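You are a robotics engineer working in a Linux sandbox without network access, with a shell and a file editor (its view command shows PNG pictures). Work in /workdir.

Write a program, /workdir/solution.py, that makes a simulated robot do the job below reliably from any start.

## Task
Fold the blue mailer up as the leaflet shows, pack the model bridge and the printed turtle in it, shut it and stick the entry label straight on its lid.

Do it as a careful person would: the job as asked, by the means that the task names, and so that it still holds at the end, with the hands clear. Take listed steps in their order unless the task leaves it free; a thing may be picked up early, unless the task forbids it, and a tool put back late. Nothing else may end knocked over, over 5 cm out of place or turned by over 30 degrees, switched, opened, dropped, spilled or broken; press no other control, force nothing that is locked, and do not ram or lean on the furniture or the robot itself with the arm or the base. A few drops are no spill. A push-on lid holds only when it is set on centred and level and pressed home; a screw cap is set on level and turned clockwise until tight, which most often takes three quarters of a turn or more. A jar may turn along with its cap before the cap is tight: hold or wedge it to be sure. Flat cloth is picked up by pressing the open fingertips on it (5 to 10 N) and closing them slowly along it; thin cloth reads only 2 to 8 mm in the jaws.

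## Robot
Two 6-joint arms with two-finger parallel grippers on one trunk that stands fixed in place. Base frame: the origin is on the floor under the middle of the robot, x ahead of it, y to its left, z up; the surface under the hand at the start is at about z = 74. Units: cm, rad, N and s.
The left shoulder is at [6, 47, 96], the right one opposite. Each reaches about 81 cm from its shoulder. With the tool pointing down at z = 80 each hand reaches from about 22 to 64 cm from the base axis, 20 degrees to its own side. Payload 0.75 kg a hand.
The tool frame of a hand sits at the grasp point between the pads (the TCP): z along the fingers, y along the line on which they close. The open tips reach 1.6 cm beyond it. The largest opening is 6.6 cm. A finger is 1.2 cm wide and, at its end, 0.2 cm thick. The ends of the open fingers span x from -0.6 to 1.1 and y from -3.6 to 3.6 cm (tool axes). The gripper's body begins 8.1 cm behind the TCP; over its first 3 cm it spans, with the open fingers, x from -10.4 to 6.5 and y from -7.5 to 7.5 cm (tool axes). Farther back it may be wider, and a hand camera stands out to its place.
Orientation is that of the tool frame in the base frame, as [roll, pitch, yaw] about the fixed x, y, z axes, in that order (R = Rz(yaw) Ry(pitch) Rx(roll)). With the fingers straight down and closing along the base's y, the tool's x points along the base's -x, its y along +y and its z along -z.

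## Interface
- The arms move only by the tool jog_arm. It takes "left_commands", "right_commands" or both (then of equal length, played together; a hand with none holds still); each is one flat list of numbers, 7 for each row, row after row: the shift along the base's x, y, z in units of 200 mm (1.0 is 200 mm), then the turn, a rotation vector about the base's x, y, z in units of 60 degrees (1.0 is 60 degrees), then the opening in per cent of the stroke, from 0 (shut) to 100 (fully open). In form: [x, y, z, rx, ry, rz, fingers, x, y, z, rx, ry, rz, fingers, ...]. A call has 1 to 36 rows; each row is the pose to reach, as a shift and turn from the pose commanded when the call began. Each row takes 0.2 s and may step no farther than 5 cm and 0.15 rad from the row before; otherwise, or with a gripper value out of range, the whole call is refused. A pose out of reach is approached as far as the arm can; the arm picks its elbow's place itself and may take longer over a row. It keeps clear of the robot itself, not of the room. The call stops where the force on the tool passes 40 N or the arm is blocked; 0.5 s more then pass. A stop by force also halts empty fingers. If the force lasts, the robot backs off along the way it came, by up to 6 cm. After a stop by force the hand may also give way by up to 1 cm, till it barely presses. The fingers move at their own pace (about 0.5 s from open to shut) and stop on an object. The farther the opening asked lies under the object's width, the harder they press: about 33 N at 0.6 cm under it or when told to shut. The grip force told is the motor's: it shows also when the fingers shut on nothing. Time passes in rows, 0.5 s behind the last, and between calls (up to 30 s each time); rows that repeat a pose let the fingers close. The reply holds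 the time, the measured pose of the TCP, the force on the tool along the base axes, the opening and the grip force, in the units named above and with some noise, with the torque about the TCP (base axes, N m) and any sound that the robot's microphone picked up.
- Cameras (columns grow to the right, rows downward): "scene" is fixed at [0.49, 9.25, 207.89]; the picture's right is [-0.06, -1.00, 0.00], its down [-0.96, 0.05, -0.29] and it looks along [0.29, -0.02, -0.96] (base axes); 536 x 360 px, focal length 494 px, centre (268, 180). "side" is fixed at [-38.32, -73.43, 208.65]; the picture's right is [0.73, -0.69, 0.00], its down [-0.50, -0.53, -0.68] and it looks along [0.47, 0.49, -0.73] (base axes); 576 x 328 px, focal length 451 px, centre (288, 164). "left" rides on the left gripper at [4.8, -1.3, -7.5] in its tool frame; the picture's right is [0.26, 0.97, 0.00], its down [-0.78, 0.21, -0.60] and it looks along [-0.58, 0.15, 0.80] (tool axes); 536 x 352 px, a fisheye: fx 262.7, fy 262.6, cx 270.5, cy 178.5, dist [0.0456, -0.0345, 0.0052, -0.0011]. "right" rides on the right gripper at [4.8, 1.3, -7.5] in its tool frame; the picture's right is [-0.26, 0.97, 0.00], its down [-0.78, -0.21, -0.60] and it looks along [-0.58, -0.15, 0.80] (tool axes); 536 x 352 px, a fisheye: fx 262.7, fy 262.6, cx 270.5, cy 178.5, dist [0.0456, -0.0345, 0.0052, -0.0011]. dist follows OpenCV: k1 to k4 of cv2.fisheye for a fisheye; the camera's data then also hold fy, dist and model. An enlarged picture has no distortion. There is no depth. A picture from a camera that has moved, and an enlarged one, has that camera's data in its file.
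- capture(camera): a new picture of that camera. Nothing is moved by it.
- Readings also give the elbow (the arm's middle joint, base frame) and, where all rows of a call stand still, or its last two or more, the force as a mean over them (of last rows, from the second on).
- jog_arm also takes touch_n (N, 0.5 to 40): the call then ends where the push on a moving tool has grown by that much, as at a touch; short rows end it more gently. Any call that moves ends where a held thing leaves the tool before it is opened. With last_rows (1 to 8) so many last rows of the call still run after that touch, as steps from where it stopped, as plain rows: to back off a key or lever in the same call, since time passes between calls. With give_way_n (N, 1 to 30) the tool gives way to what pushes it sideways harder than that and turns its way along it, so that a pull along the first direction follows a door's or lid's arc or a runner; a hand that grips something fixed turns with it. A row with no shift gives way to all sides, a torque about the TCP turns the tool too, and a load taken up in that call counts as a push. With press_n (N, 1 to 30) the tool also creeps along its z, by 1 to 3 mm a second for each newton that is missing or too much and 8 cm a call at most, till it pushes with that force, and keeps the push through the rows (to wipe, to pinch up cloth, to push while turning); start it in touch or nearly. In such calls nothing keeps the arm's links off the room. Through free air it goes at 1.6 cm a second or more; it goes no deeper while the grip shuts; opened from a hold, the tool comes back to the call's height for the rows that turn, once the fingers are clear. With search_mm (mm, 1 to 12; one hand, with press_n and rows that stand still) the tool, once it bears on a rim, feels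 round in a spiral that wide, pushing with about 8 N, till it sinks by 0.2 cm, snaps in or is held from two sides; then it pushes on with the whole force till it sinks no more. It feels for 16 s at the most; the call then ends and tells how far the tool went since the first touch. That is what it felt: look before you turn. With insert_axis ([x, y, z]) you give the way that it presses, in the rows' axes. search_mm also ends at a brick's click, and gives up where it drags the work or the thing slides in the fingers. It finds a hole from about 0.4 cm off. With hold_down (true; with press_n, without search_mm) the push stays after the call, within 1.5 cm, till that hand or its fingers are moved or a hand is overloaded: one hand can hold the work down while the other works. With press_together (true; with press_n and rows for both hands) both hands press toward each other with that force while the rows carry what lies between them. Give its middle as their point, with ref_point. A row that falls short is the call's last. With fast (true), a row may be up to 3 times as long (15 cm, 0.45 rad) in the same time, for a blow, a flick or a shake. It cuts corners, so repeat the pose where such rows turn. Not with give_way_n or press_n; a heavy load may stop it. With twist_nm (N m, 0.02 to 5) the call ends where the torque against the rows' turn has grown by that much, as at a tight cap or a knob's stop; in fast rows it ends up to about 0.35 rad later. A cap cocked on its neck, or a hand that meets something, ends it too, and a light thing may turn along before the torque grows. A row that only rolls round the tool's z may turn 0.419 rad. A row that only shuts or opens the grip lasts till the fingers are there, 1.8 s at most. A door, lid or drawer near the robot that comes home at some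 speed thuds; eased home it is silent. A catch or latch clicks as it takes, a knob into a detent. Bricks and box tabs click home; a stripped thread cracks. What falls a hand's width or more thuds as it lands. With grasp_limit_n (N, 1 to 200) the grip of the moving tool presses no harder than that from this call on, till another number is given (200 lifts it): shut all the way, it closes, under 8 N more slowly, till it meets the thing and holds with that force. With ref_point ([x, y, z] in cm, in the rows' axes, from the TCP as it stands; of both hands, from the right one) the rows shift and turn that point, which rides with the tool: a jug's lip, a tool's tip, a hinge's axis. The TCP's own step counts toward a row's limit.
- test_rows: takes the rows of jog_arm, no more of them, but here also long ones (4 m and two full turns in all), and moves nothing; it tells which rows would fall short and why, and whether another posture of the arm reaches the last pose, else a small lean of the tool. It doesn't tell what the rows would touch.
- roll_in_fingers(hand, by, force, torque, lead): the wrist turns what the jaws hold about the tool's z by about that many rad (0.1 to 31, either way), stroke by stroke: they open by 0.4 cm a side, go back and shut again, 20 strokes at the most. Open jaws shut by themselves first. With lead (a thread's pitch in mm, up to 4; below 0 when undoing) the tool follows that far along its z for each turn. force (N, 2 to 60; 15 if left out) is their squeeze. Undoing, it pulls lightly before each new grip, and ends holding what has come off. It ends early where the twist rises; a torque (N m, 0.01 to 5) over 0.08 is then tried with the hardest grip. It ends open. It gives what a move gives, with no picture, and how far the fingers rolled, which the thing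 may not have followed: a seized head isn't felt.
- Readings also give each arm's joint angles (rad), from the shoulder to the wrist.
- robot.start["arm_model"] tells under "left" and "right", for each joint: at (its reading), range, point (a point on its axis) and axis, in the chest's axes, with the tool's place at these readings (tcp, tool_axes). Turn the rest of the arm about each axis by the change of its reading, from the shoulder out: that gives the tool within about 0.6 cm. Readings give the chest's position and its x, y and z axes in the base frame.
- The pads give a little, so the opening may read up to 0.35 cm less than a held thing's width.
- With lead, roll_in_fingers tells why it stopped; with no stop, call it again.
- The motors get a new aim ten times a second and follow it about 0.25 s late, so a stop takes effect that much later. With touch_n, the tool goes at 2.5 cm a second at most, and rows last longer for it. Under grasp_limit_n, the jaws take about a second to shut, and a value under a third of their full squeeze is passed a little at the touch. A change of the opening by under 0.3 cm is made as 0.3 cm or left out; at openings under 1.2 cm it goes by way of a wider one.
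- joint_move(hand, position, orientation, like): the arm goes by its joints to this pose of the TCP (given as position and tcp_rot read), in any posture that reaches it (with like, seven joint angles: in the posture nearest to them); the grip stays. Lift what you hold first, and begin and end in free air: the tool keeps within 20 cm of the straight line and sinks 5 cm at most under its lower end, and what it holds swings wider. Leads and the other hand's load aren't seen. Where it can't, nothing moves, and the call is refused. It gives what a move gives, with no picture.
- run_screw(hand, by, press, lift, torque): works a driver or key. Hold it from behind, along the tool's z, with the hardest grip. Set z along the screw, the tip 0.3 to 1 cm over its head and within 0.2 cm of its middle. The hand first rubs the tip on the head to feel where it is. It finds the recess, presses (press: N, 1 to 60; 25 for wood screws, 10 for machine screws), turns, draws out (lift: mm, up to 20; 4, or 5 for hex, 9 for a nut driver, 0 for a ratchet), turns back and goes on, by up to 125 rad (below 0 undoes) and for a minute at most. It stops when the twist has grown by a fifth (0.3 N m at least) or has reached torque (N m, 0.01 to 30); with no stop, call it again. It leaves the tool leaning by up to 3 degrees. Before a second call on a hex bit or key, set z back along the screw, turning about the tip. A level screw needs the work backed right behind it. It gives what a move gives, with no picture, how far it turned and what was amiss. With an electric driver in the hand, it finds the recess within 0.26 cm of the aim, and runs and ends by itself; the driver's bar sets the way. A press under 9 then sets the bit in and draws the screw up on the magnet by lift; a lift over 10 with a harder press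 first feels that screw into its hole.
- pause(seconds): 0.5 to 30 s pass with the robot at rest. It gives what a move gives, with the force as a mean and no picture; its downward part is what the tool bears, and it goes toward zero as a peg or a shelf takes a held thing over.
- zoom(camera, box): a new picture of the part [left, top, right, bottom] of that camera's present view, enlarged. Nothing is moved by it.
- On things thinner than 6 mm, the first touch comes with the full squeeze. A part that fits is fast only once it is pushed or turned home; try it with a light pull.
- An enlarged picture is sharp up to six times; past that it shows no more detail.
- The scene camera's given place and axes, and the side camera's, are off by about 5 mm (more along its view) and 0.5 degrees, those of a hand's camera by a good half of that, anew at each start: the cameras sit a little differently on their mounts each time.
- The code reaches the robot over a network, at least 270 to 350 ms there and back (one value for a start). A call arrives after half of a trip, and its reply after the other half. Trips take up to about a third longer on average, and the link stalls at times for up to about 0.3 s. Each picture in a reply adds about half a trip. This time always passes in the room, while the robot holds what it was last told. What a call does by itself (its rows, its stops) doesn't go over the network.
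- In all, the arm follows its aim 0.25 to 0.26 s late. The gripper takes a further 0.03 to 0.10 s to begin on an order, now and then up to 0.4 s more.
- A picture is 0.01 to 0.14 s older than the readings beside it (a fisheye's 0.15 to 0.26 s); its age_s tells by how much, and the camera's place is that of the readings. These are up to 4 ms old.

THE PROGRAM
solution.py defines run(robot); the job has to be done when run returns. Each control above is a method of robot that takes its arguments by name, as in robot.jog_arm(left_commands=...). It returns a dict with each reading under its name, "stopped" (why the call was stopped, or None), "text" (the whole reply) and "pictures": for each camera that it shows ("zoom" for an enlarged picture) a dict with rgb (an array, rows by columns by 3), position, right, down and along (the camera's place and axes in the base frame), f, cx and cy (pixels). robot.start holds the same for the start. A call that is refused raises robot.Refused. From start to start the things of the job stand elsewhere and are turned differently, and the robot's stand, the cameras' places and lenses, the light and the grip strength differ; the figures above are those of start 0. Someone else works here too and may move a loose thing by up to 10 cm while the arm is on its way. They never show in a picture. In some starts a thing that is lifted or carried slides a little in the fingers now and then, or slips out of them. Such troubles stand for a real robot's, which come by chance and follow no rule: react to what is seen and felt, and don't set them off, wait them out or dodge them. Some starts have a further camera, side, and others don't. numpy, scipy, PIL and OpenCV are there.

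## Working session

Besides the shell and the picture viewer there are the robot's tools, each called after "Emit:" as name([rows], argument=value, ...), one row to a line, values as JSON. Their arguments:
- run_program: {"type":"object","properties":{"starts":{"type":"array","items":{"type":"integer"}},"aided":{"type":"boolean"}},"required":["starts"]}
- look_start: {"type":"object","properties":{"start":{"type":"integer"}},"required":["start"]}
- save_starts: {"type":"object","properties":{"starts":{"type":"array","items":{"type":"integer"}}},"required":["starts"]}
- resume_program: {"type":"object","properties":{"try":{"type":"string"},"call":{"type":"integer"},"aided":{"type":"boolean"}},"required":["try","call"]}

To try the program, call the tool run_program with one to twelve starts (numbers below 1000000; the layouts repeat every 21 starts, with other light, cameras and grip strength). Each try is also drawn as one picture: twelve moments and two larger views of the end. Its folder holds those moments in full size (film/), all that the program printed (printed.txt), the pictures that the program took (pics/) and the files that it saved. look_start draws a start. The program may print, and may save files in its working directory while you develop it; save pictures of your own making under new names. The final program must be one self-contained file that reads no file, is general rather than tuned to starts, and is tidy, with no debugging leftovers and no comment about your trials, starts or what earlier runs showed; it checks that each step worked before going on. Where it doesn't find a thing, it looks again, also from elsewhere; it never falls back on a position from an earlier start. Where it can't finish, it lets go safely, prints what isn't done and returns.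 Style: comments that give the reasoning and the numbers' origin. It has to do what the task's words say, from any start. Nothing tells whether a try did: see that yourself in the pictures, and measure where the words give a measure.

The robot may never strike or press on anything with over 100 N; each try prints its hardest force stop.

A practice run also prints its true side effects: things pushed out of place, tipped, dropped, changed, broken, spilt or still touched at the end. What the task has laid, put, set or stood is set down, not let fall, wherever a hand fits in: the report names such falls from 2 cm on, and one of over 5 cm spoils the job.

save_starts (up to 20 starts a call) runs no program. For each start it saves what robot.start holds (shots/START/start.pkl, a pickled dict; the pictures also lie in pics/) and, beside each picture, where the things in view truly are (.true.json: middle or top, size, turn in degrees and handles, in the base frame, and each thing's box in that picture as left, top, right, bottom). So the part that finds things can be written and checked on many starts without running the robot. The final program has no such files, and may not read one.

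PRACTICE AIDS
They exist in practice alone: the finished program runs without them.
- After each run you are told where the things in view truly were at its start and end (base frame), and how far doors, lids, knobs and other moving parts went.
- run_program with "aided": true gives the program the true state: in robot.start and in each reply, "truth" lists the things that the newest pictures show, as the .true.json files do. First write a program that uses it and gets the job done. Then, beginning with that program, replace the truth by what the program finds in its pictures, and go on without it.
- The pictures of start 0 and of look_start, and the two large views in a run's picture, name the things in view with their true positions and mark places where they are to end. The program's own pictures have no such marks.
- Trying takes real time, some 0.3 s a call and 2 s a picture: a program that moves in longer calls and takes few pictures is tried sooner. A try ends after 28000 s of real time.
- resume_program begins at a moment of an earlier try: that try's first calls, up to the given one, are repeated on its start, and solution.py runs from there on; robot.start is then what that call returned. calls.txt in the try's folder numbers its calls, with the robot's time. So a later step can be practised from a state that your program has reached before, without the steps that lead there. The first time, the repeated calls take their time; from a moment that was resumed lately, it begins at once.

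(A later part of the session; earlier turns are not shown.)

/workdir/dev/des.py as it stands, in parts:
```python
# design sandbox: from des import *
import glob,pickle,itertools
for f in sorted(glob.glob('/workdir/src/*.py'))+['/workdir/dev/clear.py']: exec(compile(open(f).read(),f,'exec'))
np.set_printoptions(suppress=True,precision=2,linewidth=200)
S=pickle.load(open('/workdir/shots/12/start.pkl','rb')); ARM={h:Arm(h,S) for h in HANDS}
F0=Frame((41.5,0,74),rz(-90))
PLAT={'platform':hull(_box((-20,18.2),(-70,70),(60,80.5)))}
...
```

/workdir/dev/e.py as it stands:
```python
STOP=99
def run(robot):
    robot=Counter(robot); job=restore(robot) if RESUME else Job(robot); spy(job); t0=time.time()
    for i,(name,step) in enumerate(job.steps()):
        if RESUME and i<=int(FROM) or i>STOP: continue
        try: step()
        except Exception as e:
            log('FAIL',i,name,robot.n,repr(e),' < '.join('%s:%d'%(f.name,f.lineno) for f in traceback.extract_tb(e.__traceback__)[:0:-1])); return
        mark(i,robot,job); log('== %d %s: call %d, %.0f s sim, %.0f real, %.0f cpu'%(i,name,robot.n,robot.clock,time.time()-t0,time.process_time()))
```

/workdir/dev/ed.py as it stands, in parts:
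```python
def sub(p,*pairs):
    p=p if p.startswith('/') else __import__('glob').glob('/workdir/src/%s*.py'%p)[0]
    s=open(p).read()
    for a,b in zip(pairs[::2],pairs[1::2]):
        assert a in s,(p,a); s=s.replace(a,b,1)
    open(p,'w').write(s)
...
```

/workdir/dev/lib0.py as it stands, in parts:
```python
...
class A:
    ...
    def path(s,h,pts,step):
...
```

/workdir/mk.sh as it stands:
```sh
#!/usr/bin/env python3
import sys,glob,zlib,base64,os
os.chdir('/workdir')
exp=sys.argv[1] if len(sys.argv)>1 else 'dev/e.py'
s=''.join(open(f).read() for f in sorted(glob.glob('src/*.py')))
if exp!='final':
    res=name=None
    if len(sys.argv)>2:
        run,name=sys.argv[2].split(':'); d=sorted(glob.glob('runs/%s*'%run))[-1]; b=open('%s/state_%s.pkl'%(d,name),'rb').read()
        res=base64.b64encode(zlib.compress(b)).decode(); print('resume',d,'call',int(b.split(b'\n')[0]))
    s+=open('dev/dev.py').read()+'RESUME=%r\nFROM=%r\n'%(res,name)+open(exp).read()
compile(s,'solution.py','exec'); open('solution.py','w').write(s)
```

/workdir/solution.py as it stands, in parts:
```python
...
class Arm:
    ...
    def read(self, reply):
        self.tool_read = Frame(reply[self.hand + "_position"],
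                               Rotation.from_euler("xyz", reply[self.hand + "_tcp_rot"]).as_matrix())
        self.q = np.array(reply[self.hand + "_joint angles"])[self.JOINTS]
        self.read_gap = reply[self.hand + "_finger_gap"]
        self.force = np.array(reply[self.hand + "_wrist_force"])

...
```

```bash
cd /workdir && cat src/55* src/60*
```

```text
# ---------------------------------------------------------------- the bench

# From where each hand looks at the blank to learn its own errors: fingertips, camera's azimuth, tilt, bank.
# They span the postures of the folds, and are high enough for errors of 3 cm.
LOOKS = [(11, 0, 17, 0, 0, 0), (10, 6, 12, 40, 5, 25), (17, 0, 12, 0, 25, 0), (16, -4, 12, -20, 30, 20),
         (6, -2, 12, 0, -12, 15), (7, -8, 14, -50, 0, 0), (3, -9, 15, -90, 0, 0), (11, -8, 12, -90, 0, -32),
         (7, -6, 12, -115, -15, -20)]


class Bench:
    """What lies where on the table, and the ways in which the hands look, travel and shift things."""

    def __init__(self, robot):
        self.robot = robot
        self.rig = Rig(robot)
        self.cameras = {name: Camera(self.rig, name, robot.start["pictures"][name]) for name in ("scene", *HANDS)}
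        self.room = Shape([PLATFORM])
        self.table = self.leaflet = self.label = self.mailer = None
        self.toys = {}                    # name: frame, of those that lie on the table
        self.locked = set()               # creases that cannot move any more
        self.holds = {}                   # hand: the mailer's frame when it took hold of it

    # ---- looking

    def view(self, name, middle=None, size=None):
        """A new picture: of `size` cm round a point, or else of all that the camera sees well."""
        camera = self.cameras[name]
        half = camera.size / 2 * (0.85 if name in HANDS else 1, 1)
        centre = camera.size / 2
        if middle is not None:
            half = np.minimum(half, half / half[1] * size / 2 / camera.grain(middle))
            centre = np.clip(camera.pixels(middle), half, camera.size - half)
        box = [int(n) for n in (*centre - half, *centre + half)]
        return View(self.rig, name, self.robot.zoom(camera=name, box=box)["pictures"]["zoom"])

    def search(self, what, find, *first):
        """Find a thing: in the view given, in the scene with the hands out of the way, then from each free hand."""
        def views():
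            yield from first
            self.park()
            yield self.view("scene")
            for hand, (x, y) in itertools.product(set(HANDS) - set(self.holds), ((36, 35), (45, 15))):
                self.travel({hand: Pose((x, -SIDE[hand] * y, TABLE_Z + 25), axes(-90 * SIDE[hand], -20), OPEN)})
                yield self.view(hand)

        for view in views():
            found = find(view)
            if found is not None:
                return found
        raise Trouble(f"the {what} is nowhere to be seen")

    def survey(self):
        """Find everything, and learn the arms' and cameras' errors from the flat blank."""
        self.park()
        view = self.view("scene")
        table = self.search("table", find_table, view)
        self.table = ConvexHull(table)
        self.leaflet = self.search("leaflet", lambda view: find_leaflet(view, table), view)
        self.look_at_label(view)
        for _ in range(3):
            flat = Mailer(on_table(35, 0, 0))
            self.mailer = self.search("blank", lambda view: find_mailer(view, flat, range(-180, 180, 3)))
            middle = self.mailer.frame(5 * V)
            views = [self.view("scene", middle, 50)]
            above = Frame(np.clip(middle, (33, -8, 0), (40, 8, TABLE_Z)), rz(-90))
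            for hand in HANDS:
                for look in LOOKS:
                    pose = Move(Pose(look[:3], axes(*look[3:]), OPEN)).paths(hand)[hand][0].placed(above)
                    if self.rig[hand].ease(pose.tool)[1] > 0.5:
                        self.travel({hand: pose}, exactly=False)
                        views.append(self.view(hand))
                self.park()
            blank, miss = calibrate(self.rig, views, self.mailer.frame)
            self.mailer = Mailer(blank)
            self.look()
            if miss < 1.0 and apart(blank, self.mailer.frame) < 0.3:
                self.look_at_label(self.view("scene", self.label.p, 30))
                return
        raise Trouble("the cameras do not agree on where the blank lies")

    def look_at_label(self, view):
        self.label = self.search("label", find_label, view)
        self.room = Shape([PLATFORM, self.leaflet, self.label(FEEDER), self.label(block((-3, 3), (-3.5, 3.5), (-7.5, 0)))])

    def look(self, expected=None):
        """Bring the model of the mailer up to date; `expected` names the creases that were just worked on."""
        expected, before = expected or {}, self.mailer
        guess = before.folded(expected)
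        doubts = {name: (int(min(angle, before.folds[name])) - 20, int(max(angle, before.folds[name])) + 25)
                  for name, angle in expected.items()}
        loose = [name for name in guess.showing if name in expected or abs(guess.folds[name]) > 4 and name not in self.locked]
        doubts = {name: doubts[name] for name in doubts if name in loose}
        for again in (False, True):
            corners = np.vstack(list(guess.slabs.values()))
            views = [self.view("scene", (corners.min(0) + corners.max(0)) / 2, np.ptp(corners, axis=0).max() + 6)]
            views += [self.view(hand) for hand in HANDS if np.linalg.norm(self.rig[hand].pose.p - guess.frame.p) < 35]
            self.mailer = fit_mailer(views, guess, loose, doubts)
            if again or agreement(views[0], self.mailer) > 0.75:
                return
            guess = self.search("mailer", lambda view: find_mailer(view, guess, range(-60, 61, 3)), self.view("scene"))

    def look_at_toys(self):
        view = self.view("scene")
        for toy in TOYS:
            place = find_toy(view, toy)
            if place and not self.in_box(place.p):
                self.toys[toy.name] = place

    def in_box(self, point):
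        return np.all(np.abs(self.mailer.frame.inv()((*point[:2], TABLE_Z))[:2]) < (HALF_U - 1, HALF_V))

    def on_table(self, points):
        """How far inside the table's edge a set of points lies, or each of several sets."""
        return -(points[..., :2] @ self.table.equations[:, :2].T + self.table.equations[:, 2]).max(axis=(-2, -1))

    # ---- moving the hands

    def shapes(self, but=None):
        """All that a hand has to keep clear of."""
        toys = [self.toys[toy.name](toy.bulk) for toy in TOYS if toy.name in self.toys and toy is not but]
        return [Shape(self.room.parts + toys)] + ([self.mailer.shape] if self.mailer else [])

    def travel(self, goals, exactly=True):
        """Take hands through free air to poses in the base frame."""
        for leg in Traffic(self.rig, self.shapes()).legs(goals, self.holds):
            if not self.rig.move(leg, step=2.5, swing=True, rest=1, free=True):
                raise Trouble("a hand was stopped on its way")
        for _ in range(4 * exactly):
            if all(np.linalg.norm(self.rig[hand].pose.p - goal.p) < 0.4 for hand, goal in goals.items()):
                break
            self.rig.move(goals, rest=1, free=True)

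    def park(self, hands=HANDS):
        goals = {hand: parked(hand).opened(self.rig[hand].gap) for hand in hands
                 if hand not in self.holds and np.linalg.norm(self.rig[hand].target.p - parked(hand).p) > 5}
        if goals:
            self.travel(goals, exactly=False)

    def placed(self, worker, move, frame=None):
        """A move in the base frame. A hand that holds the mailer stays where it took hold."""
        return {hand: [pose.placed(self.holds.get(hand) or frame or self.mailer.frame) for pose in poses]
                for hand, poses in move.paths(worker).items()}

    def approach(self, worker, move):
        """Go to where a fold begins, and look once more from there. Returns whether the mailer lay still."""
        frame = self.mailer.frame
        self.travel({hand: poses[0] for hand, poses in self.placed(worker, move).items()})
        self.look()
        return apart(frame, self.mailer.frame) < 1.0

    def perform(self, worker, moves, frame=None):
        for move in moves:
            self.rig.move(self.placed(worker, move, frame), **move.options)

    def take_hold(self, hand):
        """Have this hand grip the front wall and press the mailer down by it."""
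        if hand in self.holds:
            return
        self.let_go()
        first, *rest = grip_front_wall()
        self.travel({OTHER[hand]: standing_by(OTHER[hand])}, exactly=False)
        if not any(self.approach(OTHER[hand], first) for _ in range(3)):
            raise Trouble("the mailer does not lie still")
        self.perform(OTHER[hand], rest)
        self.holds[hand] = self.mailer.frame
        self.mailer = self.mailer.folded({"front wall": 90})
        self.look()

    def let_go(self):
        for hand in list(self.holds):
            self.perform(OTHER[hand], release_front_wall())
            del self.holds[hand]

    # ---- moving things

    def bring(self, stage, later=(), holder=None):
        """Have the mailer lie where a stage has room, and if it can be the `later` ones too."""
        for least in (0.9, 0.4, 0.1, 0.1):
            stay = margin(self, [stage], self.mailer.frame) > least
            goal = self.mailer.frame if stay else best_place(self, [stage, *later])
            if not stay and margin(self, [stage, *later], goal) < 1.5:
                goal = best_place(self, [stage])
            frames = [] if stay else route(self, goal)
            outline = lowest(self.mailer.frame.inv()(self.mailer.shape.points), 2.0)
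            self.clear_toys(np.vstack([goal(stage.points), *(frame(outline) for frame in frames)]))
            if holder:
                self.take_hold(holder)
            if stay:
                return
            if holder:
                self.slide(holder, goal)
            else:
                self.drag(goal)
        if stage.ease(self.rig, self.mailer.frame) < 0 or margin(self, [stage], self.mailer.frame) < -0.4:
            raise Trouble("there is no room on the table for the next fold")

    def drag(self, goal):
        """Press the fingertips of both hands on the card and slide it to `goal`, stroke by stroke."""
        for _ in range(12):
            frame, frames = self.mailer.frame, route(self, goal)
            tracks = stroke(self, frames)
            self.travel({hand: track[0].raised(2) for hand, track in tracks.items()})
            self.look()
            if apart(frame, self.mailer.frame) > 1.0:
                continue
            # 14 N hold the card firmly, and 0.45 of that is its friction on the table.
            pulls = {hand: [pose.pushing(6 * unit(way + 1e-3 * UP) - 14 * UP) for pose, way in
                            zip(track, np.gradient([pose.p for pose in track], axis=0))] for hand, track in tracks.items()}
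            self.rig.move({hand: [track[0], track[0].pushing(-14 * UP), pulls[hand][0]] for hand, track in tracks.items()})
            through = self.rig.move(pulls, step=3, rest=2)
            self.rig.move({hand: self.rig[hand].pose.raised(3) for hand in HANDS})
            self.mailer = Mailer(frames[len(tracks["left"]) - 1] if through else frame, self.mailer.folds)
            self.look()
            if len(tracks["left"]) == len(frames):
                return

    def slide(self, hand, goal):
        """Move the mailer by its front wall."""
        self.travel({OTHER[hand]: standing_by(OTHER[hand])}, exactly=False)
        hold = self.mailer.frame.inv() @ self.holds[hand]
        grip = Move(FRONT_GRIP.pushing(-2 * UP)).paths(hand)[hand][0]
        self.rig.move({hand: [grip.placed(frame @ hold) for frame in route(self, goal)]}, step=1.5, rest=2)
        self.holds[hand] = goal @ hold
        self.perform(OTHER[hand], [Move(hold=FRONT_GRIP)])
        self.mailer = Mailer(goal, self.mailer.folds)
        self.look()

    def clear_toys(self, points):
        """Set a toy aside if the card or a hand is going to come near it."""
        def room(place):
            return np.linalg.norm(points[points[:, 2] < TABLE_Z + 4, :2] - place[:2], axis=1).min()

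        self.look_at_toys()
        for toy in TOYS:
            if toy.name in self.toys and min(room(corner) for corner in self.toys[toy.name](toy.bulk)) < 2.5:
                self.let_go()
                self.park(["right"])
                others = np.vstack([self.mailer.shape.points] + [self.toys[name].p for name in self.toys if name != toy.name])
                spots = [spot for spot in block(range(30, 57, 2), range(20, 53, 2), [TABLE_Z])
                         if self.on_table(spot[None]) > 6 and self.room.distance(spot[None]) > 10
                         and np.linalg.norm(others - spot, axis=1).min() > 9]
                if not spots:
                    raise Trouble(f"there is no room to set the {toy.name} aside")
                x, y, _ = max(spots, key=lambda spot: min(room(spot), 8) + min(spot[1], 46) - 0.2 * abs(spot[0] - 46))
                self.carry(toy, lambda: [on_table(x, y, yaw) for yaw in (0, 180)])

    def grips(self, toy, places):
        """The best hand, its grip across the toy, and of `places` the best to set it down at."""
        def worth(choice):
            hand, grip, place = choice
            spare = 2.0
            for pose in (grip.placed(self.toys[toy.name]), grip.opened(toy.width).placed(place)):
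                for height in (0, 4, 8):
                    q, ease = self.rig[hand].ease(pose.raised(height).tool)
                    if ease < 0:
                        return -99
                    spare = min(spare, ease, *(clearance(self.rig[hand], q, pose.gap, shape) + 0.8 for shape in shapes))
            return spare - 1.5 * abs(grip.R[2, 0]) - 4 * abs(grip.R[2, 1])

        shapes = self.shapes(but=toy)
        grips = [Pose((0, 0, 0.45), axes(turn, tilt, bank), toy.width + 2.2)
                 for turn in (0, 180) for tilt in (0, -12, 12, -24, 24, 36) for bank in (0, -12, 12)]
        best = max(itertools.product(["left"], grips, places), key=worth)
        if worth(best) < -2:
            raise Trouble(f"no hand can take the {toy.name} there")
        return best

    def carry(self, toy, places):
        """Take a toy from the table and set it down at one of the frames that `places` gives."""
        for _ in range(4):
            self.toys[toy.name] = self.search(toy.name, lambda view: find_toy(view, toy), self.view("scene"))
            hand, grip, place = self.grips(toy, choices := places())
            arm = self.rig[hand]
            self.travel({hand: grip.placed(self.toys[toy.name]).raised(3).opened(OPEN)})
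            lying = find_toy(self.view(hand), toy) or find_toy(self.view("scene"), toy)
            if not lying or np.linalg.norm(lying.p - self.toys[toy.name].p) > 1.5:
                self.park([hand])
                continue
            take = grip.placed(Frame(lying.p, rz(wrap(lying.yaw - self.toys[toy.name].yaw, 180)) @ self.toys[toy.name].R))
            self.rig.move({hand: [take.raised(2), take]}, rest=1)
            self.rig.move({hand: take.opened(0)}, rest=4, grasp_limit_n=20)
            arm.laden = True
            del self.toys[toy.name]
            try:
                if not self.rig.move({hand: take.opened(0).raised(2)}) or arm.read_gap < toy.width - 1.5:
                    raise Trouble(f"the {toy.name} is not in the fingers")
                height = 7.5 if self.in_box(place.p) else 2.5
                self.travel({hand: grip.placed(place).opened(0).raised(height)})
                put = grip.placed(places()[choices.index(place)]).opened(0)
                self.rig.move({hand: [put.raised(height), put]}, rest=2)
            except Trouble as trouble:
                if arm.read_gap > 1:
                    raise
                print(f"Once more: {trouble}.")
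                arm.laden = False
                self.park([hand])
                continue
            arm.laden = False
            self.rig.move({hand: put.opened(arm.read_gap + 0.8)}, rest=2)
            self.rig.move({hand: put.opened(arm.gap).raised(height + 0.5)}, grasp_limit_n=200)
            if not self.in_box(place.p):
                self.toys[toy.name] = place
            return
        raise Trouble(f"the {toy.name} could not be carried")


# ---------------------------------------------------------------- the job

class Job(Bench):
    """The leaflet's steps. Each is looked at afterwards, and made again if it has not worked."""

    def angle(self, *creases):
        return sum(self.mailer.folds[name] for name in creases)

    def stage(self, worker, moves, folds=None):
        return Stage(worker, moves, {**self.mailer.folds, **(folds or {})})

    def until(self, done, step, failure, tries=3):
        for _ in range(tries):
            if done():
                return
            try:
                step()
            except Trouble as trouble:
                print(f"Once more: {trouble}.")
                self.stand_back()
                self.look()
        if not done():
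            raise Trouble(failure)

    def stand_back(self):
        self.let_go()
        self.park()

    def fold(self, worker, skill, expected, later=(), held=False):
        """Make room for a fold, make it, and see what came of it."""
        holding = grip_front_wall() if held else []
        for _ in range(3):
            self.bring(self.stage(worker, holding + skill()), later, OTHER[worker] if held else None)
            if self.approach(worker, skill()[0]):
                self.perform(worker, skill()[1:])
                self.look(expected)
                return
        raise Trouble("the mailer does not lie still")

    def better_hand(self, *skills):
        """The hand that has more room to work with."""
        def room(hand):
            stages = [self.stage(hand, skill()) for skill in skills]
            return min(1.5, *(margin(self, [stage], best_place(self, [stage])) for stage in stages))

        return max(HANDS, key=room)

    def back_wall(self):
        def swing():
            self.until(lambda: self.angle(wing) > 13,
                       lambda: self.fold(hand, lift_wing, {wing: 24}, [self.stage(hand, raise_back_wall())]),
                       "the lid's wing does not come off the table", 4)
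            self.fold(hand, raise_back_wall, {"back wall": 88, "lid": -52, "front wall": 15, wing: 20,
                                              "left back ear": -45, "right back ear": -45})

        hand = self.better_hand(lift_wing, raise_back_wall)
        wing = hand + " lid wing"
        self.until(lambda: self.angle("back wall") > 70, swing, "the back wall does not stay up")

    def front_wall(self):
        hand = self.better_hand(raise_front_wall)
        self.until(lambda: self.angle("front wall") > 60,
                   lambda: self.fold(hand, raise_front_wall, {"front wall": 85, "left front ear": -12, "right front ear": -12}),
                   "the front wall does not stay up")

    def side_wall(self, hand):
        def roll():
            self.until(lambda: self.angle(outer, top, inner) > 14,
                       lambda: self.fold(hand, lift_side, {inner: 23}, stages[3:], True),
                       f"the {hand} side flap does not come off the table", 4)
            self.until(lambda: self.angle(outer) > 30, lambda: self.fold(hand, raise_side, {outer: 45}, stages[4:], True),
                       f"the {hand} side wall does not stay up")
            self.bring(stages[4], holder=OTHER[hand])
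            if self.approach(hand, roll_side()[0]):
                self.perform(hand, roll_side()[1:])
                self.let_go()
                self.perform(hand, lock_side())
                self.look({outer: 90, top: 92, inner: 88, "back wall": 89})

        outer, top, inner = (f"{hand} {part}" for part in ("outer wall", "wall top", "inner wall"))
        stages = [self.stage(hand, grip_front_wall() + skill()) for skill in (fold_back_ear, fold_front_ear, lift_side, raise_side)]
        stages.append(self.stage(hand, grip_front_wall() + roll_side() + lock_side(), {outer: 45}))
        for skill, ear in ((fold_back_ear, hand + " back ear"), (fold_front_ear, hand + " front ear")):
            self.until(lambda: self.angle(ear) > 72, lambda: self.fold(hand, skill, {ear: 87}, stages, True),
                       f"the {ear} does not stay in")
        clicks = self.rig.clicks
        self.until(lambda: self.rig.clicks > clicks, roll, f"the {hand} side wall does not lock")
        self.mailer = self.mailer.folded({outer: 90, top: 92, inner: 88})
        self.locked |= {outer, top, inner}

    def pack(self, toy):
        def places():
            self.look()
            return [self.mailer.frame @ toy.place @ Frame(R=rz(turn)) for turn in (0, 180)]

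        def packed():
            self.park()
            middle, area = toy_patch(self.view("scene", self.mailer.frame.p, 25), toy)
            return area > 4 and self.in_box(middle)

        self.let_go()
        self.until(packed, lambda: self.carry(toy, places), f"the {toy.name} is not in the box")

    def wing(self, hand):
        name = hand + " lid wing"
        self.until(lambda: self.angle(name) > 82,
                   lambda: self.fold(hand, lambda: fold_wing(self.angle("lid")), {name: 91, "lid": self.angle("lid") - 5}, held=True),
                   f"the {name} does not stay in")

    def tuck(self):
        self.until(lambda: self.angle("tuck flap") > 42,
                   lambda: self.fold("right", lambda: crease_tuck(self.angle("lid")), {"tuck flap": 56, "lid": -45}, held=True),
                   "the tuck flap does not take a crease")

    def label_way(self):
        """From which side and how steeply the hand best takes the label."""
        def worth(way):
            stage = Stage("right", take_label(*way))
            spare = min(1.5, stage.ease(self.rig, self.label), room.distance(self.label(stage.points)) - 0.4)
            return spare - 0.02 * way[1] - 0.005 * abs(way[0] - 45)

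        room = Shape([PLATFORM, self.leaflet])
        return max(itertools.product((0, 20, 45), (17, 25, 33, 41)), key=worth)

    def lid(self):
        def shut():
            moves = hold_rim() + shut_lid(self.angle("lid"))
            laying = [move.within(LABEL_ON_LID) for move in lay_label(self.label_way()[0])]
            self.bring(self.stage("right", moves + laying), holder="left")
            self.let_go()
            self.look()
            if self.approach("right", Move(shut_lid(self.angle("lid"))[0].work, hold_rim()[0].hold)):
                self.perform("right", hold_rim() + shut_lid(self.angle("lid"))[1:])
                self.park()
                self.look({"lid": 91, "tuck flap": 88})

        self.until(lambda: self.angle("lid") > 84, shut, "the lid does not stay shut")

    def stick_label(self):
        self.park()
        self.look_at_label(self.view("scene", self.label.p, 30))
        side, pitch = self.label_way()
        first, *rest = take_label(side, pitch)
        self.travel({"right": first.work[0].placed(self.label)})
        self.perform("right", rest, self.label)
        first, *rest = lay_label(side)
        self.look()
        self.approach("right", first.within(LABEL_ON_LID))
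        self.perform("right", rest, self.mailer.frame @ LABEL_ON_LID)
        self.park()

    def make_room_to_pack(self):
        self.mailer = self.mailer.folded({"front wall": 90, "back wall": 90})
        self.locked |= {"front wall", "back wall"}
        down = [Pose(toy.place.p + z * UP, axes(turn), toy.width) for toy, turn in zip(TOYS, (-90, 180)) for z in (0.5, 8)]
        self.bring(self.stage("left", [Move([pose.mirrored() for pose in down])]), holder="right")

    def steps(self):
        return [("find everything", self.survey),
                ("fold the back wall up", self.back_wall),
                ("fold the front wall up", self.front_wall),
                *((f"fold and lock the {hand} side wall", functools.partial(self.side_wall, hand)) for hand in HANDS[::-1]),
                ("bring the box within reach", self.make_room_to_pack),
                *((f"pack the {toy.name}", functools.partial(self.pack, toy)) for toy in TOYS),
                ("fold the lid's left wing", functools.partial(self.wing, "left")),
                ("crease the tuck flap", self.tuck),
                ("fold the lid's right wing", functools.partial(self.wing, "right")),
                ("shut the lid", self.lid),
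                ("stick the label on", self.stick_label)]


def run(robot):
    job = Job(robot)
    steps = job.steps()
    try:
        while steps:
            steps[0][1]()
            del steps[0]
    except (Trouble, robot.Refused) as trouble:
        print(f"Stopped, because {trouble}. Not done: {'; '.join(name for name, _ in steps)}.")
        job.stand_back()
    else:
        print("The mailer is folded, packed, shut and labelled.")
```

```bash
cd /workdir && cat dev/dry.py dev/ed.py last.sh mont.py
```

```text
# NOTES (dev only)
Leaflet: 1 flat; 2 front+back wall up; 3 four ears in; 4 outer side walls up; 5 inner walls rolled over, tabs in floor slots;
6 lid's 2 side flaps + front tuck flap folded; 7 lid shut, all three flaps INSIDE; 8 label on lid (drawn right of centre, 7 cm side front-back).
mont.py out cols scale files... -> montage.  shots/0..19 saved starts.
Mailer yaw (truth) -90 = lid away from robot. starts with odd yaw: 1(15) 3(-142) 4(81) 5(102) 11(46) 14(-172) 17(-65)
# dry.py START...: run solution.py with a perfect robot and perfect perception
import sys,pickle,os,numpy as np
sys.path.insert(0,'/workdir/dev')
os.makedirs('/tmp/dry',exist_ok=True); os.chdir('/tmp/dry')
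LAY=pickle.load(open('/workdir/dev/lay.pkl','rb'))
def one(st):
    G={'__name__':'sol','DRY':True}; exec(compile(open('/workdir/solution.py').read(),'/workdir/solution.py','exec'),G)
    S=pickle.load(open(f'/workdir/shots/{st}/start.pkl','rb')); L=LAY[st%21]; ot=G['on_table']; clock=[0]; toys={n:ot(*L[n]) for n in('bridge','turtle')}
    class R:
        start=S
        class Refused(Exception): pass
        def jog_arm(s,**k): clock[0]+=1+.2*len(k.get('left_commands') or k['right_commands'])/7; return {**S,'clock':clock[0]}
        def zoom(s,**k): clock[0]+=.5; return {'pictures':{'zoom':None}}
    def take(self,reply):
        for a in self.arms.values(): a.q=a.goal.copy(); a.read_gap=max(a.gap,3*a.laden)
        self.clicks+=1
    class V:
        def __init__(s,rig,name,p): s.name=name
    G['Rig'].take=take; G.update(View=V,find_table=lambda v:L['table'],find_leaflet=lambda v,t:L['leaflet'],find_label=lambda v:ot(*L['label'])@G['Frame']((0,0,7.5)),find_mailer=lambda v,m,t:G['Mailer'](ot(*L['blank'])),
        calibrate=lambda r,v,b:(b,0),agreement=lambda v,m:1,find_toy=lambda v,t:toys[t.name],toy_patch=lambda v,t:(toys[t.name].p[:2],20))
    exec(open('/workdir/dev/dry_more.py').read(),G)
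    old=G['Bench'].carry
    def carry(s,toy,places): old(s,toy,places); toys[toy.name]=s.toys.get(toy.name) or Packed(s)
    class Packed:
        def __init__(s,b): s.b=b
        p=property(lambda s:s.b.mailer.frame.p)
    G['Bench'].carry=carry; print('START',st); G['run'](R())
for a in sys.argv[1:]: one(int(a))
def sub(p,*pairs):
    p=p if p.startswith('/') else __import__('glob').glob('/workdir/src/%s*.py'%p)[0]
    s=open(p).read()
    for a,b in zip(pairs[::2],pairs[1::2]):
        assert a in s,(p,a); s=s.replace(a,b,1)
    open(p,'w').write(s)
def cut(p,a,b,new):
    p=p if p.startswith('/') else __import__('glob').glob('/workdir/src/%s*.py'%p)[0]
    s=open(p).read(); i=s.index(a); j=s.index(b,i) if b else len(s); open(p,'w').write(s[:i]+new+s[j:])
#!/bin/bash
# last.sh cols scale : log + montage of the v*.png of the newest run
D=$(ls -d /workdir/runs/* | tail -1); echo $D; sed -E "s/ (lbe|rbe|lfe|rfe|liw|riw|low|row|lwt|rwt|fw|bw)=(8[5-9]|9[0-5])\\b/${Q:+}$([ -z "$Q" ] && echo "&")/g" $D/log.txt
rm -f /tmp/a.png; F=$(find $D -maxdepth 1 -name 'v*.png' | sort); [ -n "$F" ] && python3 /workdir/mont.py /tmp/a.png ${1:-3} ${2:-1} $F
import sys
from PIL import Image, ImageDraw
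def mont(files, out, cols=2, scale=1.0, label=True):
    ims=[Image.open(f).convert('RGB') for f in files]
    ims=[i.resize((int(i.width*scale),int(i.height*scale)),Image.LANCZOS) for i in ims]
    w=max(i.width for i in ims); h=max(i.height for i in ims)
    rows=(len(ims)+cols-1)//cols
    M=Image.new('RGB',(w*cols,h*rows))
    for k,i in enumerate(ims):
        if label: ImageDraw.Draw(i).text((3,3),'/'.join(files[k].split('/')[-3::2]),fill=(255,255,0))
        M.paste(i,((k%cols)*w,(k//cols)*h))
    M.save(out)
if __name__=='__main__':
    mont(sys.argv[4:], sys.argv[1], int(sys.argv[2]), float(sys.argv[3]))
```

```bash
cd /workdir
export OMP_NUM_THREADS=1; cp solution.py /tmp/sol_a.py
(for s in 0 1 2 3 4 5 6 7 8 9 10 11 13 14 15 16 17 18 19 20; do echo $s; done | xargs -P 2 -I{} sh -c 'python3 dev/dry.py {} > /tmp/dry_{}.txt 2>&1') > /dev/null 2>&1 &
echo started
```

```text
started
```

Emit:
run_program(starts=[12], aided=true)

```text
start 12: the program ran to its end; ended at 133 s after 66 calls; force stops 0; side effects: none; picture: runs/069_start12/film.png
truly, at the start (base frame, cm): blue mailer middle [38.9, 7.0, 74.1], turned -106.0 degrees; model bridge middle [53.2, 34.7, 74.9], turned 105.0 degrees; blue mailer inside top [39.3, 6.9, 74.3], turned -106.0 degrees; printed turtle middle [43.7, 44.1, 74.8], turned 39.0 degrees; entry label middle [61.0, -20.6, 81.5], turned -99.0 degrees; blue mailer left inner wall middle [43.9, 24.3, 74.1], turned to -0.0 degrees (shut 90.0, open 0.0); blue mailer left wall top middle [43.1, 21.3, 74.1], turned to -0.0 degrees (shut 90.0, open 0.0); blue mailer left front ear middle [34.8, 19.1, 74.1], turned to -0.0 degrees (shut 90.0, open 0.0); blue mailer right front ear middle [28.9, -1.0, 74.1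], turned to -0.0 degrees (shut 90.0, open 0.0); blue mailer left outer wall middle [42.2, 18.2, 74.1], turned to -0.0 degrees (shut 90.0, open 0.0); blue mailer right outer wall middle [35.6, -4.2, 74.1], turned to -0.0 degrees (shut 90.0, open 0.0); blue mailer right wall top middle [34.7, -7.3, 74.1], turned to -0.0 degrees (shut 90.0, open 0.0); blue mailer right inner wall middle [33.9, -10.3, 74.1], turned to -0.0 degrees (shut 90.0, open 0.0); blue mailer front wall middle [31.7, 9.1, 74.1], turned to 0.0 degrees (shut 90.0, open 0.0); blue mailer right back ear middle [43.0, -5.1, 74.1], turned to 0.0 degrees (shut 90.0, open 0.0); blue mailer left back ear middle [48.9, 15.0, 74.1], turned to 0.0 degrees (shut 90.0, open 0.0)
truly, at the end (base frame, cm): blue mailer middle [36.7, 0.0, 74.2], turned -95.0 degrees; model bridge middle [53.2, 34.7, 74.9], turned 105.0 degrees; blue mailer inside top [37.1, 0.0, 74.3], turned -95.0 degrees; printed turtle middle [43.7, 44.1, 74.8], turned 39.0 degrees; entry label middle [61.0, -20.6, 81.5], turned -99.0 degrees; blue mailer left lid wing middle [52.2, 8.4, 74.8], turned to 17.4 degrees (shut 90.0, open 0.0); blue mailer lid middle [51.5, -1.2, 74.1], turned to 0.0 degrees (shut 90.0, open 0.0); blue mailer right lid wing middle [50.6, -10.9, 74.2], turned to 0.1 degrees (shut 90.0, open 0.0); blue mailer tuck flap middle [58.4, -1.8, 74.2], turned to 0.1 degrees (shut 90.0, open 0.0); blue mailer left back ear middle [44.8, 9.8, 74.2], turned to 0.1 degrees (shut 90.0, open 0.0); blue mailer back wall middle [44.2, -0.6, 74.2], turned to -0.0 degrees (shut 90.0, open 0.0); blue mailer right back ear middle [43.1, -11.1, 74.2], turned to 0.1 degrees (shut 90.0, open 0.0); blue mailer left outer wall middle [37.6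, 11.6, 74.2], turned to 0.0 degrees (shut 90.0, open 0.0); blue mailer left wall top middle [37.9, 14.8, 74.2], turned to -0.1 degrees (shut 90.0, open 0.0); blue mailer left inner wall middle [38.1, 17.9, 74.2], turned to 0.1 degrees (shut 90.0, open 0.0); blue mailer right outer wall middle [35.7, -11.7, 74.2], turned to 0.0 degrees (shut 90.0, open 0.0)
truly, parts that move: blue mailer left inner wall turns from 90 (shut) to 0 (open) degrees: -0 at the start, -0 to 0.1 on the way, 0.1 at the end; blue mailer left wall top turns from 90 (shut) to 0 (open) degrees: -0 at the start, -0.1 to -0 on the way, -0.1 at the end; blue mailer left front ear turns from 90 (shut) to 0 (open) degrees: -0 at the start, -0 to -0 on the way, 0 at the end; blue mailer right front ear turns from 90 (shut) to 0 (open) degrees: -0 at the start, -0 to -0 on the way, 0 at the end; blue mailer left outer wall turns from 90 (shut) to 0 (open) degrees: -0 at the start, -0 to -0 on the way, 0 at the end; blue mailer right outer wall turns from 90 (shut) to 0 (open) degrees: -0 at the start, -0 to -0 on the way, 0 at the end; blue mailer right wall top turns from 90 (shut) to 0 (open) degrees: -0 at the start, -0 to -0 on the way, -0 at the end; blue mailer right inner wall turns from 90 (shut) to 0 (open) degrees: -0 at the start, -0 to -0 on the way, 0 at the end
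```

```bash
cd /workdir && cat runs/069_start12/log.txt; for s in 0 1 2 3 4 5 6 7 8 9 10 11 13 14 15 16 17 18 19 20; do [ -f /tmp/dry_$s.txt ] && echo "$s: $(grep -c drag /tmp/dry_$s.txt) drags $(grep -c slide /tmp/dry_$s.txt) slides $(grep -c carried /tmp/dry_$s.txt) carries; $(grep -c 'Once more' /tmp/dry_$s.txt) retries; $(tail -1 /tmp/dry_$s.txt | cut -c1-250)"; done
```

```text
== 0 find everything: call 42, 81 s sim, 61 real, 8 cpu
  drag 53 (36.0 -1.5 -90) got (36.9 -0.0 -94)
FAIL 1 fold the back wall up 66 TypeError("can't multiply sequence by non-int of type 'numpy.bool'") on_look:1956 < f:1934 < fold:1749 < <lambda>:1764 < until:1730 < swing:1763 < until:1730 < back_wall:1771
0: 2 drags 1 slides 2 carries; 3 retries; FAIL 3 fold and lock the right side wall 189 Trouble('the right back ear does not stay in') until:1736 < side_wall:1797
1: 3 drags 7 slides 4 carries; 0 retries; == 12 stick the label on: call 499, 1004 s sim, 53 real, 50 cpu
2: 3 drags 5 slides 4 carries; 0 retries; == 12 stick the label on: call 442, 925 s sim, 33 real, 33 cpu
3: 3 drags 8 slides 3 carries; 0 retries; == 12 stick the label on: call 461, 958 s sim, 49 real, 44 cpu
4: 3 drags 6 slides 3 carries; 0 retries; == 12 stick the label on: call 461, 947 s sim, 45 real, 40 cpu
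5: 2 drags 3 slides 2 carries; 3 retries; FAIL 2 fold the front wall up 168 Trouble('the front wall does not stay up') until:1736 < front_wall:1775
6: 0 drags 0 slides 0 carries; 0 retries; 
7: 0 drags 0 slides 0 carries; 0 retries; 
```

```bash
cd /workdir && sed -i "s/'\*'\*off/'*'*int(off)/" dev/dev.py && cat /tmp/dry_0.txt /tmp/dry_5.txt; grep -v '^    m' runs/069_start12/trace.txt; ./mk.sh dev/e.py 069_start12:0
```

```text
START 0
== 0 find everything: call 44, 85 s sim, 1 real, 2 cpu
  L 57 (30.5 4.3 -100) a1.00  llw=24
  carried 69 bridge (46.0 46.0 180)
  drag 79 (35.0 3.0 -80) got (35.0 3.0 -80)
  L 102 (35.0 3.0 -80) a1.00  fw=15 bw=88 lid=-52 lbe=-45 llw=20 rbe=-45
== 1 fold the back wall up: call 102, 226 s sim, 9 real, 9 cpu
  drag 123 (48.0 13.5 -115) got (48.0 13.5 -115)
  L 136 (48.0 13.5 -115) a1.00  fw=85 lfe=-12 rfe=-12
== 2 fold the front wall up: call 136, 287 s sim, 16 real, 16 cpu
  carried 148 turtle (38.0 52.0 180)
  slide 161 (31.0 13.5 -90) got (31.0 13.5 -90)
  P 162 Once more: the right hand finds no free way to [41. -2. 76.].
  P 174 Once more: the right hand finds no free way to [41. -2. 76.].
  P 186 Once more: the right hand finds no free way to [41. -2. 76.].
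FAIL 3 fold and lock the right side wall 189 Trouble('the right back ear does not stay in') until:1736 < side_wall:1797
START 5
== 0 find everything: call 42, 81 s sim, 2 real, 2 cpu
  carried 53 turtle (46.0 50.0 180)
  drag 93 (27.0 15.0 -105) got (27.0 15.0 -105)
  L 106 (27.0 15.0 -105) a1.00  llw=24
  carried 118 bridge (36.0 46.0 0)
  drag 138 (30.0 9.0 -80) got (30.0 9.0 -80)
  L 161 (30.0 9.0 -80) a1.00  fw=15 bw=88 lid=-52 lbe=-45 llw=20 rbe=-45
== 1 fold the back wall up: call 161, 316 s sim, 24 real, 23 cpu
  P 162 Once more: the hands find no hold by which to slide the blank.
  P 165 Once more: the hands find no hold by which to slide the blank.
  P 167 Once more: the hands find no hold by which to slide the blank.
FAIL 2 fold the front wall up 168 Trouble('the front wall does not stay up') until:1736 < front_wall:1775
  l 41 (39.1 6.9 -106) a0.98 e(0.0 0.0 0)
== 0 find everything: call 42, 81 s sim, 61 real, 8 cpu
  l 47 (39.1 6.9 -106) a0.97 e(-0.0 0.0 0)
  l 53 (36.9 -0.0 -94) a0.98 e(-0.1 0.0 1)
  drag 53 (36.0 -1.5 -90) got (36.9 -0.0 -94)
  l 58 (36.9 -0.2 -94) a0.98 e(0.1 0.0 1)
FAIL 1 fold the back wall up 66 TypeError("can't multiply sequence by non-int of type 'numpy.bool'") on_look:1956 < f:1934 < fold:1749 < <lambda>:1764 < until:1730 < swing:1763 < until:1730 < back_wall:1771
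resume runs/069_start12 call 42
```

```bash
cd /workdir && python3 - <<'E'
import sys; sys.path.insert(0,'dev')
from ed import *
sub('/workdir/dev/dry.py',"exec(compile(open('/workdir/solution.py').read(),'/workdir/solution.py','exec'),G)","exec(compile(SRC,'/workdir/solution.py','exec'),G)",
"def one(st):","import glob\nSRC=''.join(open(f).read() for f in sorted(glob.glob('/workdir/src/*.py')))+open('/workdir/dev/dev.py').read()+'RESUME=None\\nFROM=None\\n'+open('/workdir/dev/e.py').read()\ndef one(st):")
E
cat > dryall.sh <<'E'
#!/bin/bash
cd /workdir; export OMP_NUM_THREADS=1
L=${@:-$(seq 0 20)}
[ -z "$SHOW" ] && echo $L | tr ' ' '\n' | xargs -P 2 -I{} sh -c 'python3 dev/dry.py {} > /tmp/dry_{}.txt 2>&1'
for s in $L; do f=/tmp/dry_$s.txt; echo "$s: d$(grep -c ' drag' $f) s$(grep -c '  slide' $f) c$(grep -c carried $f) r$(grep -c 'Once more' $f) $(tail -1 $f | cut -c1-200 | sed 's/== 12 stick the label on: /OK /') $(grep 'Once more' $f | head -1 | cut -c18-)"; done
E
chmod +x dryall.sh; ./mk.sh
```

```text
(no output)
```

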